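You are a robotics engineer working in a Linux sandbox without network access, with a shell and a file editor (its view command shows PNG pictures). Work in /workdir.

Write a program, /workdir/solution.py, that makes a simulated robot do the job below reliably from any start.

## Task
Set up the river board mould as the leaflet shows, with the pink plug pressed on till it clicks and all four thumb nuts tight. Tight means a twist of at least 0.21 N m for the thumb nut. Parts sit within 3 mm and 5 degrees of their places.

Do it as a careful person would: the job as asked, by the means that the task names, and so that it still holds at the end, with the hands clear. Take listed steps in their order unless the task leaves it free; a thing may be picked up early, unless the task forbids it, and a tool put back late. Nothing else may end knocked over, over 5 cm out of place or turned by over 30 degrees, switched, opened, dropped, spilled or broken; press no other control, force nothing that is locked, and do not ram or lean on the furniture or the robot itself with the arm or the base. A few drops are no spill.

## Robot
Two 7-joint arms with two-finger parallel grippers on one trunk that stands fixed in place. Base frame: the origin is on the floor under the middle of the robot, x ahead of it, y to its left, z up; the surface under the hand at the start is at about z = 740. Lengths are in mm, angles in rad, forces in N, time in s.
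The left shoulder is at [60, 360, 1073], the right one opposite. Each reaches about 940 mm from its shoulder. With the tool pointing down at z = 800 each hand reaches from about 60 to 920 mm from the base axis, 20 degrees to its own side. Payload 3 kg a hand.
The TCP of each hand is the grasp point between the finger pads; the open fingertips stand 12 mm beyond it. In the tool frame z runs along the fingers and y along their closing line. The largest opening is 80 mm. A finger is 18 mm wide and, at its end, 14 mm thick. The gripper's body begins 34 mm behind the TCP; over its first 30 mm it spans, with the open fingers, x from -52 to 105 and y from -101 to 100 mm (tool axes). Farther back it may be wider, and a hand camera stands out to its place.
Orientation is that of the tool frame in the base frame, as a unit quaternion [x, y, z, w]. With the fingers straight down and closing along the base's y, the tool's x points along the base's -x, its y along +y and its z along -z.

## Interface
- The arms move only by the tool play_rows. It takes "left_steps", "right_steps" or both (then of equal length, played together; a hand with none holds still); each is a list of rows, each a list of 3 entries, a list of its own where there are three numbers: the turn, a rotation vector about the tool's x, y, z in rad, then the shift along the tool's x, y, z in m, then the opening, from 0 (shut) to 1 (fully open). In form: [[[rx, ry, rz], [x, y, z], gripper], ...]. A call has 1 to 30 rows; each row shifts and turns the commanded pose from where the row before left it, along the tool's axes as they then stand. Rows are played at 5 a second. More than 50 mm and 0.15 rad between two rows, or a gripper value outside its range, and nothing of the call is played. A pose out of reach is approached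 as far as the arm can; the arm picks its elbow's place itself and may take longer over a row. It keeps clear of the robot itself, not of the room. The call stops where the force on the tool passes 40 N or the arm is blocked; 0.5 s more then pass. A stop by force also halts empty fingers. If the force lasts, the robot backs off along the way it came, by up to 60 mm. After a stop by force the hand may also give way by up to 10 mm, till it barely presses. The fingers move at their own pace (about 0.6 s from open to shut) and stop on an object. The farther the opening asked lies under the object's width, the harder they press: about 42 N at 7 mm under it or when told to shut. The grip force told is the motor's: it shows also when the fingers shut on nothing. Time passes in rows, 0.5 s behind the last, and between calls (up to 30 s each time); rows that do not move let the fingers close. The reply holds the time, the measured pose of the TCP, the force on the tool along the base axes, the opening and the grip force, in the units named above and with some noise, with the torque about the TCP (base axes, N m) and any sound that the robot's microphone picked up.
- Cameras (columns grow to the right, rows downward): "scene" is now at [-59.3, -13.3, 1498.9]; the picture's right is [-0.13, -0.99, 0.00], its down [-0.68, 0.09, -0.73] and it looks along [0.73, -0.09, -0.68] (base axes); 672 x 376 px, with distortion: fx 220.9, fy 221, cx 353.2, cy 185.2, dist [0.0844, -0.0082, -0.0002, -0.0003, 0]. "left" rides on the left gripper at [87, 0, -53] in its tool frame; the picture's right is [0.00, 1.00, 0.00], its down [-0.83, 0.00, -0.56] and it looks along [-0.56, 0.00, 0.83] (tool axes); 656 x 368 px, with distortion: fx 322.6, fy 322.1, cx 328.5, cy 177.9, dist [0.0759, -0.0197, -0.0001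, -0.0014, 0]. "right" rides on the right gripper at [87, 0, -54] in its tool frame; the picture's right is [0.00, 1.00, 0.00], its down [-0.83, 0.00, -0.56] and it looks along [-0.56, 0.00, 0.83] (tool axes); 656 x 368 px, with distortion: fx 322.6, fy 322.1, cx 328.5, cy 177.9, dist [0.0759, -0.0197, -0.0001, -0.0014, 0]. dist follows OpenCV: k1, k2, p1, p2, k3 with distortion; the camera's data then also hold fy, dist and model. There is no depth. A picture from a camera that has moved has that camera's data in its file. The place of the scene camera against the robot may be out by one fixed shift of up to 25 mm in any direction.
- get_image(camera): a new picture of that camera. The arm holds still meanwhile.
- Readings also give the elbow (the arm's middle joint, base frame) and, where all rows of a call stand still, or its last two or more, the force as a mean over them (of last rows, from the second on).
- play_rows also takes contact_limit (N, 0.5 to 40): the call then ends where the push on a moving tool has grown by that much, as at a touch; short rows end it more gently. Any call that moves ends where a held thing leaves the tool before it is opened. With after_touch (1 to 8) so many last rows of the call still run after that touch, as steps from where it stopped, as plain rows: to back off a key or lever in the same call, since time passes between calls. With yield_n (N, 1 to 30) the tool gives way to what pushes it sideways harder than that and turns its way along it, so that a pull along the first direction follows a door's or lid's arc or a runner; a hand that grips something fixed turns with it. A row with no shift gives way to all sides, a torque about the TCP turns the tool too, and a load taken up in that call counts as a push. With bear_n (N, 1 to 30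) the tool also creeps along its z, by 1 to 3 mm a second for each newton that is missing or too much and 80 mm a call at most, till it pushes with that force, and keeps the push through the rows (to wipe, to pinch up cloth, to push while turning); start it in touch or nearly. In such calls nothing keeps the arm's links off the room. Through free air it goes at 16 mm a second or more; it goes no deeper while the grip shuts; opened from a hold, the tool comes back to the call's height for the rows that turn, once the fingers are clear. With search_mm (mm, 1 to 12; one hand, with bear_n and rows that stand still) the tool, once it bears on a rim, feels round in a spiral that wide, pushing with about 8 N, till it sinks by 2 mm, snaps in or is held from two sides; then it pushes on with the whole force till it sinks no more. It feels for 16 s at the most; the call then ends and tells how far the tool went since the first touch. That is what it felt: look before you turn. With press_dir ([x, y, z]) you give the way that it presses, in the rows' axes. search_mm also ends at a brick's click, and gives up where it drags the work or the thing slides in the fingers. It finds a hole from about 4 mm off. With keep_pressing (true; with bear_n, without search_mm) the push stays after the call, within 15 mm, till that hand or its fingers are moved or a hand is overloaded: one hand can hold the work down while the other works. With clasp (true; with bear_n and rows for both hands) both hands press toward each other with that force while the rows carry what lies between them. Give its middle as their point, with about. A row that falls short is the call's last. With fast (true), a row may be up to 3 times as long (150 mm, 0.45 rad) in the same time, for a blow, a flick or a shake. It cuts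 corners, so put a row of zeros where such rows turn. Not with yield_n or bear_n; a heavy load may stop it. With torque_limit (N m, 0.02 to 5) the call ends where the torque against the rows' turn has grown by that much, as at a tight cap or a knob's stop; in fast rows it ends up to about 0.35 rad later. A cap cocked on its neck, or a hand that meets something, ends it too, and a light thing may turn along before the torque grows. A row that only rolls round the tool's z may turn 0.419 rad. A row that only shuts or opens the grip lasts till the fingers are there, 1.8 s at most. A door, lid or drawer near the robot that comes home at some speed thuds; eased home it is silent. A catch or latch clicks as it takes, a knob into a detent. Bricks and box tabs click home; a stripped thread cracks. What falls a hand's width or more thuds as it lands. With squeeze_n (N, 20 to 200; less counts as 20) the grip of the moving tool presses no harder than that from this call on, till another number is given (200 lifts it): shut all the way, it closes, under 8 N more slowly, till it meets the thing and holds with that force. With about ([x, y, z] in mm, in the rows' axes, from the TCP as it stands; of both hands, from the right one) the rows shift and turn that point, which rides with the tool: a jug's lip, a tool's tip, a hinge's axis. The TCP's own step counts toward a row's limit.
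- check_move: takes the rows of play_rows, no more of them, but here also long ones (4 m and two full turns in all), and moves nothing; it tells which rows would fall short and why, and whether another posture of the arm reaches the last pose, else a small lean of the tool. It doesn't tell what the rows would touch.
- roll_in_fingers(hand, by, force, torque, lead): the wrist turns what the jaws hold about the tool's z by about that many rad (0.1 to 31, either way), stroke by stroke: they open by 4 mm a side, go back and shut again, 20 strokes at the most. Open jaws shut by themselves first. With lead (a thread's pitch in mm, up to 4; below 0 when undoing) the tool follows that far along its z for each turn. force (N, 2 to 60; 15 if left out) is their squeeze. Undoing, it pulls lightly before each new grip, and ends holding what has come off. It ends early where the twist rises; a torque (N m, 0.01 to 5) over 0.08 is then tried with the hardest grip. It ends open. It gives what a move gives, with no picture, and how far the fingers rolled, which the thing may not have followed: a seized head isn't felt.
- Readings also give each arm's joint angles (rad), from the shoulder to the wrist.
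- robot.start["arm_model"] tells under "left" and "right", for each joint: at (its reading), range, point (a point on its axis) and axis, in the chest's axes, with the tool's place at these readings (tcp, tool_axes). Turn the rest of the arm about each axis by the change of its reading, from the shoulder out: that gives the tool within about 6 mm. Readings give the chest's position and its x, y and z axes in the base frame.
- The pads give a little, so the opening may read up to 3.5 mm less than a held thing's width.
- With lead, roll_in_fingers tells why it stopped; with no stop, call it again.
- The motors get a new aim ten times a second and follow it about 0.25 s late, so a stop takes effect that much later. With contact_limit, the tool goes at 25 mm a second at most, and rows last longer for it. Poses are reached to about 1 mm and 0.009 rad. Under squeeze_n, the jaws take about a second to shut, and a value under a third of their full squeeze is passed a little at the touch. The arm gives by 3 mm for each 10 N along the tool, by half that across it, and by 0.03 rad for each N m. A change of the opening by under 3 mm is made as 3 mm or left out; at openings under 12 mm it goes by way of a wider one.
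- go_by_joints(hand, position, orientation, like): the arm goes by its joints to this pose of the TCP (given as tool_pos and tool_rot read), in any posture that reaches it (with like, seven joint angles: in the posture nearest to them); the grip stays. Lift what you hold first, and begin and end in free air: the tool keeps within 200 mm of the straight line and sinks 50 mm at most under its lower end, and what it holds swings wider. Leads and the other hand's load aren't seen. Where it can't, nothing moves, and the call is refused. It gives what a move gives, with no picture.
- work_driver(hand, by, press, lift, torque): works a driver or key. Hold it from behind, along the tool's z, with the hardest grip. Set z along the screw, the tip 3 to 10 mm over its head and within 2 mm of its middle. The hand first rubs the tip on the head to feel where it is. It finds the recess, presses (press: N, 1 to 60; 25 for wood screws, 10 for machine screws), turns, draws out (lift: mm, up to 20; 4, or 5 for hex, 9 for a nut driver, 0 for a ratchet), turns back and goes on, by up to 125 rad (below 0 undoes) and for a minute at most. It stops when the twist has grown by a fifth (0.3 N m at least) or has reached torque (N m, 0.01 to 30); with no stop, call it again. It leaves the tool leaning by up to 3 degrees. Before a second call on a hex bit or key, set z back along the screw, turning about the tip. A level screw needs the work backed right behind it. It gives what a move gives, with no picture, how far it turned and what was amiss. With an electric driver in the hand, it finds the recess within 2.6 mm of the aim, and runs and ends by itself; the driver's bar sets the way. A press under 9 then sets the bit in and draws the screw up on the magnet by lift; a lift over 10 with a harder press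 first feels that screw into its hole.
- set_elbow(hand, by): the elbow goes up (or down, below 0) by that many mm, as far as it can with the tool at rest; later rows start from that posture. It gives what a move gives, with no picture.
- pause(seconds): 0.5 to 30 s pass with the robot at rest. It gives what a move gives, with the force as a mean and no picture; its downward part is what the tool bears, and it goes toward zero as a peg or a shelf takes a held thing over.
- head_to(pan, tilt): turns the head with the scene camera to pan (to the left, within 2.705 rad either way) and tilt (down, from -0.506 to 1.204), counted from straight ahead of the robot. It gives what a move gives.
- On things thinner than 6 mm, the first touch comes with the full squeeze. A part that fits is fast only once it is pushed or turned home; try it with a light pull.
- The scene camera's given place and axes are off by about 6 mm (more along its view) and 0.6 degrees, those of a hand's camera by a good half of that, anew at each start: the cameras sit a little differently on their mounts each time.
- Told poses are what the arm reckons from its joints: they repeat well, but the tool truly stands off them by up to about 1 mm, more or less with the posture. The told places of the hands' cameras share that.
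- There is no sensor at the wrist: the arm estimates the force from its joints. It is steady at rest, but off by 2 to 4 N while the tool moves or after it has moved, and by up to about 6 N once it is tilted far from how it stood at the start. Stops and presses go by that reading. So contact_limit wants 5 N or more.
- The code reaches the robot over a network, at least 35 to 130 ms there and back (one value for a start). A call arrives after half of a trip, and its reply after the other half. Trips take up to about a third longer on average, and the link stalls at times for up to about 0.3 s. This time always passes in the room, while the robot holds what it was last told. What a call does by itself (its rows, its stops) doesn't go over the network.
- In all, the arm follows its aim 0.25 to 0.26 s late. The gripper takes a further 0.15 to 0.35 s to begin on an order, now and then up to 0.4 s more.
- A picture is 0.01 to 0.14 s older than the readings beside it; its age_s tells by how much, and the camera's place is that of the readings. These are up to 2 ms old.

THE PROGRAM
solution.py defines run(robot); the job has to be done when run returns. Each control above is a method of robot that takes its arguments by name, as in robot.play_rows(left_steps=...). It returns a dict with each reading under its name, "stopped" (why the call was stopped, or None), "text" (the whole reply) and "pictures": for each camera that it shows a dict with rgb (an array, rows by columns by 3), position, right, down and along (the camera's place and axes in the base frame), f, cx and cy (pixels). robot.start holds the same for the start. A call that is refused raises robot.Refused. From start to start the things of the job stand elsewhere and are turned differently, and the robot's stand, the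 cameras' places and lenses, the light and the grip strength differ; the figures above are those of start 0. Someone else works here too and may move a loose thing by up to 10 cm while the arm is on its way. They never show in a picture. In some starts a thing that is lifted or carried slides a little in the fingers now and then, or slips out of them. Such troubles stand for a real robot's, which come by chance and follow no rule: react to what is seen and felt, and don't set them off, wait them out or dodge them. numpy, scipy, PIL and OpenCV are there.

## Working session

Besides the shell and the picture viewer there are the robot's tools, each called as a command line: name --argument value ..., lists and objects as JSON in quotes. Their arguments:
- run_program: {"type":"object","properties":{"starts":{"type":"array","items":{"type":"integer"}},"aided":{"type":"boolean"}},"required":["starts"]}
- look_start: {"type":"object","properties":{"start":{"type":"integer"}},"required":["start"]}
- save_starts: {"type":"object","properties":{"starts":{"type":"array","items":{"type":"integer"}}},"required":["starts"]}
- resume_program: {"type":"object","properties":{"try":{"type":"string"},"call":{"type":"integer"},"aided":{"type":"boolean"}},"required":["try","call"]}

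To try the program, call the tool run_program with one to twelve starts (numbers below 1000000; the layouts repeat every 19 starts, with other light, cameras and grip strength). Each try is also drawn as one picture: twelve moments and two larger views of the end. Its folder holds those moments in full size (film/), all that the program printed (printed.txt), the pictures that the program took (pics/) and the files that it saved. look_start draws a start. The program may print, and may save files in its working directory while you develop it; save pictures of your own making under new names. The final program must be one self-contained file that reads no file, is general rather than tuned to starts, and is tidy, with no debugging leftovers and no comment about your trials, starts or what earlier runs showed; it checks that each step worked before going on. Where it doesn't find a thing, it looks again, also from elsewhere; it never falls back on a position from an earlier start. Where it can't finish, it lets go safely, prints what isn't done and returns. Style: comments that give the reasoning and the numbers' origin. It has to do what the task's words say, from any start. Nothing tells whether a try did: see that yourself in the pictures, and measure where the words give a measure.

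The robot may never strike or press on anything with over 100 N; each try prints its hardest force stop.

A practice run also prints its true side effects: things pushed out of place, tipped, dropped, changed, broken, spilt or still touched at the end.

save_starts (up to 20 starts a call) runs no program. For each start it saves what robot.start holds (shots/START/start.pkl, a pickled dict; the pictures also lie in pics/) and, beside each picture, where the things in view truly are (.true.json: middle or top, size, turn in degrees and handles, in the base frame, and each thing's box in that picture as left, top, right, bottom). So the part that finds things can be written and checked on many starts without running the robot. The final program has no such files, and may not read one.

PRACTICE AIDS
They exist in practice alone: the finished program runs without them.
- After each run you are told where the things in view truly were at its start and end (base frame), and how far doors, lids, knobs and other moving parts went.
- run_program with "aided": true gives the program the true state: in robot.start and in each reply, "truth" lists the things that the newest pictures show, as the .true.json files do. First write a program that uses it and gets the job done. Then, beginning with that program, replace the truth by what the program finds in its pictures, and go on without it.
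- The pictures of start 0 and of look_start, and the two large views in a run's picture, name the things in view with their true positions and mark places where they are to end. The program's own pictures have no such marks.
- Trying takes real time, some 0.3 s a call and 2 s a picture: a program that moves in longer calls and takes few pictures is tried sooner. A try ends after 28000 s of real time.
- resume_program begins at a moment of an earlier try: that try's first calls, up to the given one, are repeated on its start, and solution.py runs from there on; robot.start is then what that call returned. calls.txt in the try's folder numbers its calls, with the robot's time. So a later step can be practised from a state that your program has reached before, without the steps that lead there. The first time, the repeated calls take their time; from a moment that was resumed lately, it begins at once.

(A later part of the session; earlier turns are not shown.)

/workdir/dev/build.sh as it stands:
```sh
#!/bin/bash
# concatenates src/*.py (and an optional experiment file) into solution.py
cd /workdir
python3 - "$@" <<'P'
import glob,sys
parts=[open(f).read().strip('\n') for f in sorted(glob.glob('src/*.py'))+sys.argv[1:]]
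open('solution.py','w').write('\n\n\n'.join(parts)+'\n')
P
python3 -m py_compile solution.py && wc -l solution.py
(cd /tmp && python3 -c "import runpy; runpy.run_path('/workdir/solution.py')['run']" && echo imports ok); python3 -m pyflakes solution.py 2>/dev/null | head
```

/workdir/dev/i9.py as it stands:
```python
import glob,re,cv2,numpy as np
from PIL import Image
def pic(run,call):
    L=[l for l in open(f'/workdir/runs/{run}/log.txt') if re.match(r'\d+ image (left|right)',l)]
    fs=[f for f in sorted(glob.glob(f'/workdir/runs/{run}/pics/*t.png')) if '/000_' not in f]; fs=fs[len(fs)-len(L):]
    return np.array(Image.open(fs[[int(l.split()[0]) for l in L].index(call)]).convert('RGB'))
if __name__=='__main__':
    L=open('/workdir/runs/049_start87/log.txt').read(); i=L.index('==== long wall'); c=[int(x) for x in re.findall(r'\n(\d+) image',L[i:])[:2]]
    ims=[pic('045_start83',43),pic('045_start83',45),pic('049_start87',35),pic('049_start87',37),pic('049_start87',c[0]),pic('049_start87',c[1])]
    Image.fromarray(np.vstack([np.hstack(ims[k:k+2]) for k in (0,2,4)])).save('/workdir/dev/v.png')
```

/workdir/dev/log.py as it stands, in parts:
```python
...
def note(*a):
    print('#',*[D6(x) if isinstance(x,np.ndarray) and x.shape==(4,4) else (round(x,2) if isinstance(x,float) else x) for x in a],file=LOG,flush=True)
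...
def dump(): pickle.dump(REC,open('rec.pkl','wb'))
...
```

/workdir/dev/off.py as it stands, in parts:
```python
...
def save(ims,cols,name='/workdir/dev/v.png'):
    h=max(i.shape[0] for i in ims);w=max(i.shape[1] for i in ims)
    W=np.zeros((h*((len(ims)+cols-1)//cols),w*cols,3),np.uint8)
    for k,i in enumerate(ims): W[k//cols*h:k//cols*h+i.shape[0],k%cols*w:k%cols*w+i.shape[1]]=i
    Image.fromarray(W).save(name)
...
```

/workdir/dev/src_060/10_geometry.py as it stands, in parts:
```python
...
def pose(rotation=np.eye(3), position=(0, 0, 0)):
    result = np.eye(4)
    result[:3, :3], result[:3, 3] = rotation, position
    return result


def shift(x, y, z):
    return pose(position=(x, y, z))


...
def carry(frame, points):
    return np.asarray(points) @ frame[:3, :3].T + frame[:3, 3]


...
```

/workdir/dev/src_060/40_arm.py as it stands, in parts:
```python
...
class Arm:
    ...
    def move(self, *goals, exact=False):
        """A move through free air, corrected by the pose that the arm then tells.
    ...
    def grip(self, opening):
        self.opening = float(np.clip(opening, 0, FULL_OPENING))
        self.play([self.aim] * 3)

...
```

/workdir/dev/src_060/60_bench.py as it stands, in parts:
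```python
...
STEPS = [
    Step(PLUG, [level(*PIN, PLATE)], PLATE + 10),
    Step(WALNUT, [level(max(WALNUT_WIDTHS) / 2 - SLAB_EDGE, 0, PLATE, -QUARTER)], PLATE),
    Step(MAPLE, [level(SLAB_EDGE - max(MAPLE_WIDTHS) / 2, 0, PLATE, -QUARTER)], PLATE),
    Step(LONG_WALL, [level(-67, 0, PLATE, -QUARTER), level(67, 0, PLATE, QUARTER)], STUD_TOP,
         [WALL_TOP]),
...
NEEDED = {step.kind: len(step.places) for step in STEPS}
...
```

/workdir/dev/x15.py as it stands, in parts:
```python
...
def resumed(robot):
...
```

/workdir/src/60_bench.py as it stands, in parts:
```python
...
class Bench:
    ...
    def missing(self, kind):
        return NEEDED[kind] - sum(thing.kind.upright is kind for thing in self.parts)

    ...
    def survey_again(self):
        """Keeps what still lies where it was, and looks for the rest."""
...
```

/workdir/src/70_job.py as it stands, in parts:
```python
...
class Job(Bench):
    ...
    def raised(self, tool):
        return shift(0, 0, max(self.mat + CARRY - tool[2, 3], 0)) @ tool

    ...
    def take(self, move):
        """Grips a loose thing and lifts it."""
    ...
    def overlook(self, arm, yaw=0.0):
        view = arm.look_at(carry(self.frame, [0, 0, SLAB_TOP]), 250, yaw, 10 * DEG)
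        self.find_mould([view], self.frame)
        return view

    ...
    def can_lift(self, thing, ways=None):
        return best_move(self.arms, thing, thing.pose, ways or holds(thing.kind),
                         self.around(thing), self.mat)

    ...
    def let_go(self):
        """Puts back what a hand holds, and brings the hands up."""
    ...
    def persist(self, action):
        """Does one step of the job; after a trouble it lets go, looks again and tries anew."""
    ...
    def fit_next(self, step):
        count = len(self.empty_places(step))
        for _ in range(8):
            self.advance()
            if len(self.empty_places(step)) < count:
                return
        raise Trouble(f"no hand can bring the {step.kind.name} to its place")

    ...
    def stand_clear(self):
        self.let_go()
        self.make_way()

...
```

```bash
cd /workdir; cat dev/x17.py; echo ------; cat dev/x18.py; sed -n 612,660p runs/061_start107/log.txt | cut -c1-120
```

```text
# overturns parts on purpose (a pass in reverse), then lets the program right them
def spoil(job,kind,n):
    if kind is BLOCK and n==1: job.set_aside(next(t for t in job.loose if t.kind is kind))
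    st=kind.stances[n]; fake=Kind(kind.name,kind.shape,kind.period,kind.hue,kind.tips)
    fake.upright,fake.roll,fake.righted,fake.yaw=st,st.roll,inverse(st.righted),0
    for t in [t for t in job.loose if t.kind is kind]:
        t.kind=fake; p=job.plan_passing(t,job.frame@level(0,0,100))
        if p: job.turn_over(*p); return
        t.kind=kind
    note('NO SPOIL PLAN',kind.name,n)
def _run(robot):
    job,stop=resumed(robot); job.persist(lambda:None)
    for kind,n in eval(stop):
        try:
            spoil(job,kind,n); t=[t for t in job.loose if t.kind.upright is kind and t.kind is not kind]
            note('SPOILT',kind.name,n,[kind.stances.index(x.kind) for x in t],job.missing(kind))
            step=next(s for s in STEPS if s.kind is kind)
            for x in t:
                p=job.plan_passing(x,job.frame@step.places[0]); note('PLAN',bool(p))
                if p: job.turn_over(*p)
            note('RIGHTED',[kind.stances.index(x.kind) for x in job.loose if x.kind.upright is kind])
        except Trouble as e: note('FAILED',e); job.doubtful=True; job.persist(lambda:None)
    job.stand_clear()
------
# drops the plug on purpose, then lets the program stand it up again
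_FP=Job.fit_part
class Up(Exception): pass
def _fp(s,m,st,p): raise Up()
def _run(robot):
    job,stop=resumed(robot); job.persist(lambda:None); Job.fit_part=_fp
    for x,y,z,dx,dy in eval(stop):
        try:
            plug=next(t for t in job.loose if t.kind is PLUG); m=job.plan(plug,job.frame@STEPS[0].places[0]); job.take(m); a=m.arm
            a.move(shift(*carry(job.frame,[x,y,z])-a.aim[:3,3])@a.aim); a.load=None; a.opening=60
            try: a.glide(shift(dx,dy,0)@a.aim,step=10)
            except Trouble: pass
            a.move(job.raised(a.aim)); r=robot.pause(seconds=5); r=robot.get_image(camera='scene')
            note('DROPPED',x,y,z,[(carry(inverse(job.frame),t['centre']).round(),t['yaw'],t['tilt']) for t in r.get('truth',[]) if 'plug' in t['name']])
            job.doubtful=True; job.persist(lambda: job.fit_next(STEPS[0]))
        except Up: note('UP',[inverse(job.frame)@t.pose for t in job.loose if t.kind is PLUG][0])
        except Trouble as e: note('FAILED',e); break
    Job.fit_part=_FP; job.persist(lambda: job.fit_next(STEPS[0])); note('FITTED'); job.stand_clear()
# ==== washer [ 121. -429.] -> [ 67. -55.] right [-1.9   0.    8.59] [ 18.43   0.   -15.  ] 1140.74
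352 play {left: 19} t 652.1 [ 439.8  449.4 1032.8] F [ 1.  -0.3 -0.1] J [-0.  -0.4 -0.2]  gap 24.0 0.1  
353 play {right: 14} t 655.5 [ 850.  -541.3  886.4] F [-0.2  0.   0.6] J [-0.2  0.9 -0.1]  gap 28.2 0.1  
354 image right
  fit 165 approach washer 1 sup 1.00 [-0.41  0.7   0.07 -0.   -0.    0.  ] 0.1s
355 play {right: 5} t 657.1 [ 850.1 -540.4  796.3] F [-0.4 -1.3  1.6] J [-0.2  1.1 -0.1]  gap 28.2 0.0  
356 image right
  fit 166 approach washer 1 sup 0.99 [-0.15 -0.12  0.12 -0.   -0.   -0.  ] 0.1s
357 play {right: 9, contact_limit: 10} t 659.6 [ 849.9 -540.2  769.1] F [-0.9 -1.1  0.3] J [-0.2  1.2 -0.1]  gap 28.2 0.
358 play {right: 3} t 661.1 [ 849.9 -540.2  769. ] F [-0.8 -1.1  0.3] J [-0.2  1.2 -0.1]  gap 16.2 26.8  
359 play {right: 11} t 663.9 [ 849.7 -540.5  886.8] F [-0.3 -1.3  0.6] J [-0.2  0.9 -0.1]  gap 16.2 27.0  
360 image right
  fit 167 <genexpr> washer 1 sup 1.00 [-0.25 -0.05 -0.35 -0.01 -0.02  0.  ] 0.1s
  fit 168 <genexpr> washer 1 sup 1.00 [-0.23 -0.03 -0.48 -0.11  0.09  0.  ] 0.2s
# held [ 0.74 -0.05 -0.01 -0.01 -0.15  0.  ] sup 1.00 1.00
361 play {right: 17} t 668.0 [ 790.9 -218.7  886.3] F [ 0.  -1.5  0.5] J [0.1 0.7 0.1]  gap 16.2 27.3  
362 image right
  fit 169 <genexpr> washer 1 sup 1.00 [-0.05 -0.01 -0.07 -0.04 -0.    0.  ] 0.0s
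  fit 170 <genexpr> washer 1 sup 1.00 [ 0.12 -0.01 -0.21 -0.12 -0.22  0.  ] 0.0s
# held [ 0.69 -0.06 -0.08 -0.05 -0.15  0.  ] sup 1.00 1.00
  fit 171 find_mould mould base 15 sup 0.97 [ 0.23 -0.28  0.28  0.    0.    0.04] 0.5s
363 play {right: 6} t 670.3 [ 775.6 -171.7  849.2] F [-0.6 -1.1  0.8] J [0.2 0.8 0. ]  gap 16.2 26.9  
364 image right
  fit 172 <genexpr> washer 1 sup 1.00 [ 0.01  0.01  0.   -0.04 -0.    0.  ] 0.0s
  fit 173 <genexpr> washer 1 sup 1.00 [ 0.24  0.01 -0.17 -0.13 -0.01  0.  ] 0.0s
# held [ 0.7  -0.05 -0.08 -0.09 -0.15  0.  ] sup 1.00 1.00
  fit 174 find_mould mould base 15 sup 0.96 [ 0.07 -0.12  0.44  0.01  0.   -0.01] 0.7s
365 play {right: 3} t 672.2 [ 775.6 -171.8  844.2] F [-1.1 -1.6  1.1] J [0.2 0.8 0. ]  gap 16.2 27.2  
366 play {right: 3} t 673.4 [ 774.5 -171.7  843.9] F [-1.1 -2.6  0.8] J [0.2 0.8 0. ]  gap 16.2 27.2  
367 play {right: 9, contact_limit: 8} t 675.7 [ 774.6 -171.9  833.2] F [-1.  -2.1  1.1] J [0.2 0.8 0. ]  gap 16.2 26.7  
# lowered True rise 7.57 [-0.   -0.15  0.01 -0.11 -0.05  0.1 ]
368 play {right: 3} t 677.2 [ 774.5 -171.9  833.1] F [-1.2 -2.   1.2] J [0.2 0.8 0. ]  gap 24.2 0.0  
369 play {right: 6} t 679.0 [ 773.9 -171.8  886.5] F [-0.9 -1.3 -0.2] J [0.2 0.7 0. ]  gap 24.2 0.0  
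370 image right
  fit 175 lies_at washer 1 sup 0.90 [ 0.47 -0.05  0.13  0.   -0.   -0.  ] 0.0s
# checked True washer [ 0.47 -0.05  0.13  0.   -0.   -0.  ] sup 0.90
# ==== thumb nut [ -38. -373.] -> [ 67. -55.] right [ 0.  0. 16.] [18.46  0.   -0.  ] 1162.27
371 play {right: 11} t 682.1 [ 688.7 -494.5  886.2] F [-1.2 -1.2  1. ] J [-0.1  0.5 -0.1]  gap 37.2 0.1  
372 image right
  fit 176 approach thumb nut 1 sup 0.93 [ 0.06  0.59 -0.1  -0.    0.    0.  ] 0.1s
373 play {right: 5} t 683.8 [ 689.4 -494.1  794.6] F [-0.7 -2.1  0.2] J [-0.1  0.7 -0.1]  gap 37.2 0.0  
374 image right
  fit 177 approach thumb nut 1 sup 0.91 [ 0.23 -0.26  0.07 -0.    0.    0.  ] 0.0s
375 play {right: 9, contact_limit: 10} t 686.2 [ 689.6 -493.7  767. ] F [-0.7 -2.   1. ] J [-0.1  0.7 -0.1]  gap 37.2 0.
376 play {right: 3} t 687.7 [ 689.6 -493.7  766.9] F [-0.7 -2.   1. ] J [-0.1  0.7 -0.1]  gap 26.8 26.7  
377 play {right: 11} t 690.5 [ 689.6 -494.1  885.6] F [-0.8 -2.   0.2] J [-0.1  0.5 -0.1]  gap 26.8 26.6  
378 image right
  fit 178 <genexpr> thumb nut 1 sup 0.79 [-0.16  0.02 -0.25  0.01 -0.02 -0.  ] 0.0s
  fit 179 <genexpr> thumb nut 1 sup 0.88 [-1.6   0.08  0.08 -0.    1.11 -0.  ] 0.0s
```

```bash
cd /workdir; cat > dev/x19.py <<'E'
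# drops nuts onto the mould on purpose, then lets the program fetch them
class Up(Exception): pass
def _fp(s,m,st,p): s.take(m); raise Up(m)
def _run(robot):
    job,stop=resumed(robot); job.persist(lambda:None); Job.fit_part=_fp
    kind,drops=eval(stop); step=next(s for s in STEPS if s.kind is kind); m=None
    ch=Job.choose
    def choose(s,k,places):
        keep=list(s.loose); far=[t for t in keep if t.kind.upright is k and any(norm((t.pose-p)[:3,3])<8 for p in spare)]
        s.loose=[t for t in keep if t not in far]
        try: return ch(s,k,places)
        finally: s.loose=keep
    Job.choose=choose
    for x,y in drops:
        if m is None:
            t=min((t for t in job.loose if t.kind is kind and abs((inverse(job.frame)@t.pose)[1,3])>300),key=lambda t:t.pose[1,3])
            m=job.can_lift(t); job.take(m)
        spare=[t.pose for t in job.loose if t.kind.upright is kind and t is not m.thing]
        a=m.arm; a.move(job.raised(a.aim)); a.move(shift(*carry(job.frame,[x,y,135])-a.aim[:3,3])@a.aim); a.load=None
        a.grip(60); robot.pause(seconds=3); job.loose.remove(m.thing); m=None
        v=job.overlook(a); r=STATE['last']
        note('DROPPED',x,y,STATE['n'],[(carry(inverse(job.frame),t['centre']).round(),t.get('tilt')) for t in r.get('truth',[]) if kind.name in t['name']])
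        for k in range(2):
            try:
                job.let_go(); job.survey_again(); job.doubtful=False; job.fit_next(step)
            except Up as e: m=e.args[0]; note('UP'); break
            except Trouble as e: note('FAILED',e)
        dump()
        if m is None and job.missing(kind): NEEDED[kind]-=1
    job.stand_clear()
E
echo "061_start107 374 (NUT,[(0,0),(35,10),(-8,-20),(-40,-15),(20,90),(0,10),(-30,25)])" > dev/which.txt; dev/build.sh dev/log.py dev/x3.py dev/x15.py dev/x19.py; grep -n "^37[0-6]" runs/061_start107/calls.txt | cut -c1-100; ls shots/12
```

```text
2248 solution.py
imports ok
370:370 679.0 s get_image
371:371 682.1 s play_rows
372:372 682.2 s get_image
373:373 683.8 s play_rows
374:374 683.8 s get_image
375:375 686.2 s play_rows
376:376 687.7 s play_rows
pics
start.pkl
```

resume_program --try "061_start107" --call 374 --aided true

```text
start 107: the program crashed; ended at 1147 s after 198 calls; force stops 0; side effects: rm nut0 is still touched; picture: runs/062_start107/film.png
truly, at the start (base frame, mm): mould base middle [706.0, -121.0, 792.0], turned -87.0 degrees; long wall middle [740.0, 68.0, 770.0], turned -177.0 degrees; end wall middle [803.0, 200.0, 770.0], turned -87.0 degrees; walnut slab middle [712.0, 129.0, 762.0], turned 3.0 degrees; press block middle [653.0, 192.0, 760.0], turned -87.0 degrees; clamp bar middle [774.0, 254.0, 765.0], turned -87.0 degrees; long wall middle [762.0, -304.0, 770.0], turned 3.0 degrees; end wall middle [839.0, -429.0, 770.0], turned -87.0 degrees; maple slab middle [741.0, -368.0, 762.0], turned -177.0 degrees; press block middle [690.0, -437.0, 760.0], turned -87.0 degrees; clamp bar middle [818.0, -485.0, 765.0], turned -87.0 degrees; thick washer middle [736.0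, 310.0, 761.0], turned -87.0 degrees; thick washer middle [801.0, 314.0, 761.0], turned -87.0 degrees; thick washer middle [786.0, -545.0, 761.0], turned -87.0 degrees; thick washer middle [851.0, -541.0, 761.0], turned -87.0 degrees; thumb nut middle [647.0, 248.0, 760.0], turned 3.0 degrees
truly, at the end (base frame, mm): mould base middle [706.0, -121.0, 792.0], turned -87.0 degrees; long wall middle [639.0, -124.0, 790.0], turned -87.0 degrees; end wall middle [700.0, -5.0, 790.0], turned -87.0 degrees; walnut slab middle [671.0, -123.0, 782.0], turned -87.0 degrees; press block middle [702.0, -66.0, 800.0], turned -86.0 degrees; clamp bar middle [703.0, -66.0, 813.0], turned -87.0 degrees; long wall middle [774.0, -117.0, 790.0], turned 93.0 degrees; end wall middle [714.0, -237.0, 790.0], turned -87.0 degrees; maple slab middle [740.0, -119.0, 782.0], turned 93.0 degrees; press block middle [709.0, -176.0, 800.0], turned -87.0 degrees; clamp bar middle [709.0, -176.0, 813.0], turned -87.0 degrees; thick washer middle [636.0, -69.0, 819.0], turned -115.0 degrees; thick washer middle [643.0, -179.0, 819.0], turned -132.0 degrees; thick washer middle [770.0, -62.0, 819.0], turned -55.0 degrees; thumb nut middle [695.0, -138.0, 880.0], turned 3.0 degrees; thumb nut middle [666.0, 309.0, 760.0], turned 3.0 degrees
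Traceback (most recent call last):
  File "solution.py", line 2180, in run
    try: _run(Logged(robot))
         ~~~~^^^^^^^^^^^^^^^
  File "solution.py", line 2237, in _run
    a=m.arm; a.move(job.raised(a.aim)); a.move(shift(*carry(job.frame,[x,y,135])-a.aim[:3,3])@a.aim); a.load=None
                                        ~~~~~~^^^^^^^^^^^^^^^^^^^^^^^^^^^^^^^^^^^^^^^^^^^^^^^^^^^^^^
  File "solution.py", line 1002, in move
    raise Trouble(f"the {self.name} hand did not get where it should: {stopped}")
<run_path>.Trouble: the left hand did not get where it should: None
```

```bash
cd /workdir; f=runs/062_start107/log.txt; grep "^#" $f | grep -v "^#   \|^# held" | cut -c1-200; tail -5 $f | cut -c1-150
```

```text
# stock 17s [ 705.36 -120.52  751.06    0.      0.      3.43] {} [-1.82  0.05 -8.96  0.04  0.03  0.1 ] [-3.2   0.37 -2.01  0.18  0.35 -0.03]
# DROPPED 0 0 31 [(array([-37., 371.,   9.]), 0)]
# stock 172s [ 705.7  -120.53  751.06    0.     -0.      3.34] {} [-1.82  0.05 -8.96  0.04  0.03  0.1 ] [-3.2   0.37 -2.01  0.18  0.35 -0.03]
# TROUBLE make_room no hand can take hold of the thumb nut
# FAILED no hand can take hold of the thumb nut
# stock 15s [ 705.66 -120.38  751.06    0.     -0.      3.42] {} [-1.82  0.05 -8.96  0.04  0.03  0.1 ] [-3.2   0.37 -2.01  0.18  0.35 -0.03]
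# TROUBLE make_room no hand can take hold of the thumb nut
# FAILED no hand can take hold of the thumb nut
# DROPPED 35 10 116 [(array([-36., 372.,   9.]), 0)]
# stock 169s [ 705.64 -121.15  751.06    0.      0.      3.38] {} [-1.82  0.05 -8.96  0.04  0.03  0.1 ] [-3.2   0.37 -2.01  0.18  0.35 -0.03]
# TROUBLE make_room no hand can take hold of the thumb nut
# FAILED no hand can take hold of the thumb nut
# stock 15s [ 705.47 -120.83  751.06    0.      0.      3.38] {} [-1.82  0.05 -8.96  0.04  0.03  0.1 ] [-3.2   0.37 -2.01  0.18  0.35 -0.03]
# TROUBLE make_room no hand can take hold of the thumb nut
# FAILED no hand can take hold of the thumb nut
# END 791.34
                                        ~~~~~~^^^^^^^^^^^^^^^^^^^^^^^^^^^^^^^^^^^^^^^^^^^^^^^^^^^^^^
  File "solution.py", line 1002, in move
    raise Trouble(f"the {self.name} hand did not get where it should: {stopped}")
<run_path>.Trouble: the left hand did not get where it should: None
# END 791.34
```

```bash
cd /workdir; f=runs/062_start107/log.txt; grep "^#   " $f | cut -c1-200; python3 - <<'E'
import sys; sys.path.insert(0,'dev')
from i9 import *
ims=[pic('062_start107',c) for c in (31,116)]
Image.fromarray(cv2.resize(np.hstack([i[:,60:600] for i in ims]),None,fx=1.4,fy=1.4)).save('dev/v.png')
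E
```

```text
#    thum[-14,431,0,0] thum[-37,372,0,0] thum[-15,-432,0,0] thum[-38,-373,0,0] stic[51,-371,0,90] stic[131,-371,0,90] stic[51,370,0,90] stic[131,370,0,90] stic[120,-429,0,0] stic[54,-429,0,0] stic[55,
#    thum[-15,431,0,0] thum[-38,372,1,0] thum[-37,-373,0,0] thum[1,-1,20,0] stic[51,-371,0,90] stic[131,-371,0,90] stic[50,370,0,90] stic[130,370,0,90] stic[120,-429,0,0] stic[55,-429,0,0] stic[54,428
#    thum[-14,432,0,0] thum[-37,372,1,0] thum[-38,-373,0,0] thum[2,0,21,0] stic[50,-371,0,90] stic[130,-371,0,90] stic[50,370,0,90] stic[130,370,0,90] stic[119,-429,0,0] stic[54,-429,0,0] stic[54,428,
#    thum[-15,432,0,0] thum[-38,373,0,0] thum[1,0,21,0] thum[35,11,40,0] stic[51,-370,0,90] stic[131,-370,0,90] stic[50,371,0,90] stic[130,371,0,90] stic[120,-428,0,0] stic[54,-428,0,0] stic[54,429,0,
#    thum[-15,432,0,0] thum[-38,372,0,0] thum[1,0,21,0] thum[35,11,41,0] stic[51,-371,0,90] stic[131,-371,0,90] stic[50,371,0,90] stic[130,371,0,90] stic[120,-429,0,0] stic[55,-429,0,0] stic[54,429,0,
```

View /workdir/dev/v.png

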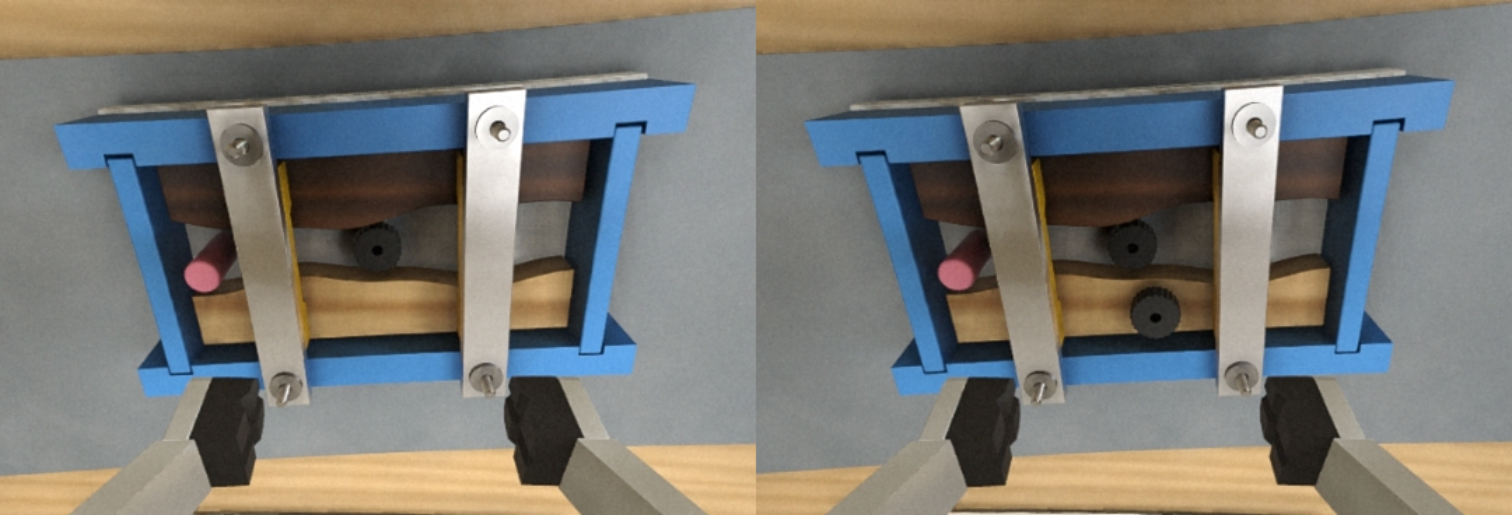

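```bash
cd /workdir; cp -r src dev/src_063; dev/build.sh; awk 'length>100' solution.py | wc -l; grep -n "open(\|pickle\|truth\|import " solution.py; diff -r dev/src_060 src; grep -n "#" solution.py | grep -i "trial\|\brun\|start\|earlier\|tested\|tuned"
```

```text
2098 solution.py
imports ok
0
8:import collections
9:import contextlib
10:import copy
11:import functools
12:import itertools
14:import cv2
15:import numpy as np
16:from numpy.linalg import inv as inverse, norm
17:from scipy.optimize import linear_sum_assignment
18:from scipy.spatial.transform import Rotation
diff -r dev/src_060/60_bench.py src/60_bench.py
3c3,4
< SLAB_EDGE = 55.4            # the leaflet draws it at 56; this leaves the walls room to go down
---
> DRAWN_EDGE = 56.0           # a slab's straight edge, from the middle, as the leaflet draws it
> SLAB_EDGE = 55.4            # laid here, it leaves the walls room to go down
diff -r dev/src_060/70_job.py src/70_job.py
237,238c237,238
<         What sits on studs or in grooves only has to be there. Once a slab's wall is on, the slab
<         may lie right against it.
---
>         What sits on studs or in grooves only has to be there. Once a slab's wall is on, that
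>         keeps it square, and it may use the 3 mm round its drawn place but for a look's error.
241,242c241,242
<         if (by_wall := self.toward_wall(thing, place, 1)) is not None:
<             place, limits = by_wall, [limit + 0.6 for limit in limits]
---
>         drawn = self.toward_wall(thing, place, DRAWN_EDGE - SLAB_EDGE)
>         guess = Thing(kind, self.frame @ (place if drawn is None else drawn))
244c244
<         fit = Fit([Thing(kind, self.frame @ place)], [view], self.around(thing), spread)
---
>         fit = Fit([guess], [view], self.around(thing), spread)
246a247,248
>         if drawn is not None:
>             return plain(fit, kind) and np.hypot(x, y) < 2.3
257c259
<         for _ in range(3):
---
>         for short in (2.5, 4, 5.5):
259,261c261,265
<             # A nut stops on its thread and the plug at its catch. A part should just touch its
<             # seat: let go in the air it hops aside, and pressed it is dragged as the arm gives.
<             enough = {NUT: rise - 3.5, PLUG: 4}.get(kind, 2.5)
---
>             # A nut stops on its thread and the plug at its catch. Any other part that keeps
>             # stopping a little short has slid in the fingers: no ledge is that low.
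>             enough = {NUT: rise - 3.5, PLUG: 4}.get(kind, short)
>             # A part should just touch its seat: let go in the air it hops aside, and pressed it
>             # is dragged as the arm gives.
233:# x runs from the side marked FRONT to the back, y to the left.
510:        for face in (1, 2):                 # the two edges of a face seen edge on run together
569:    # From coarse to fine: each round scatters new trials about the best of the last.
```

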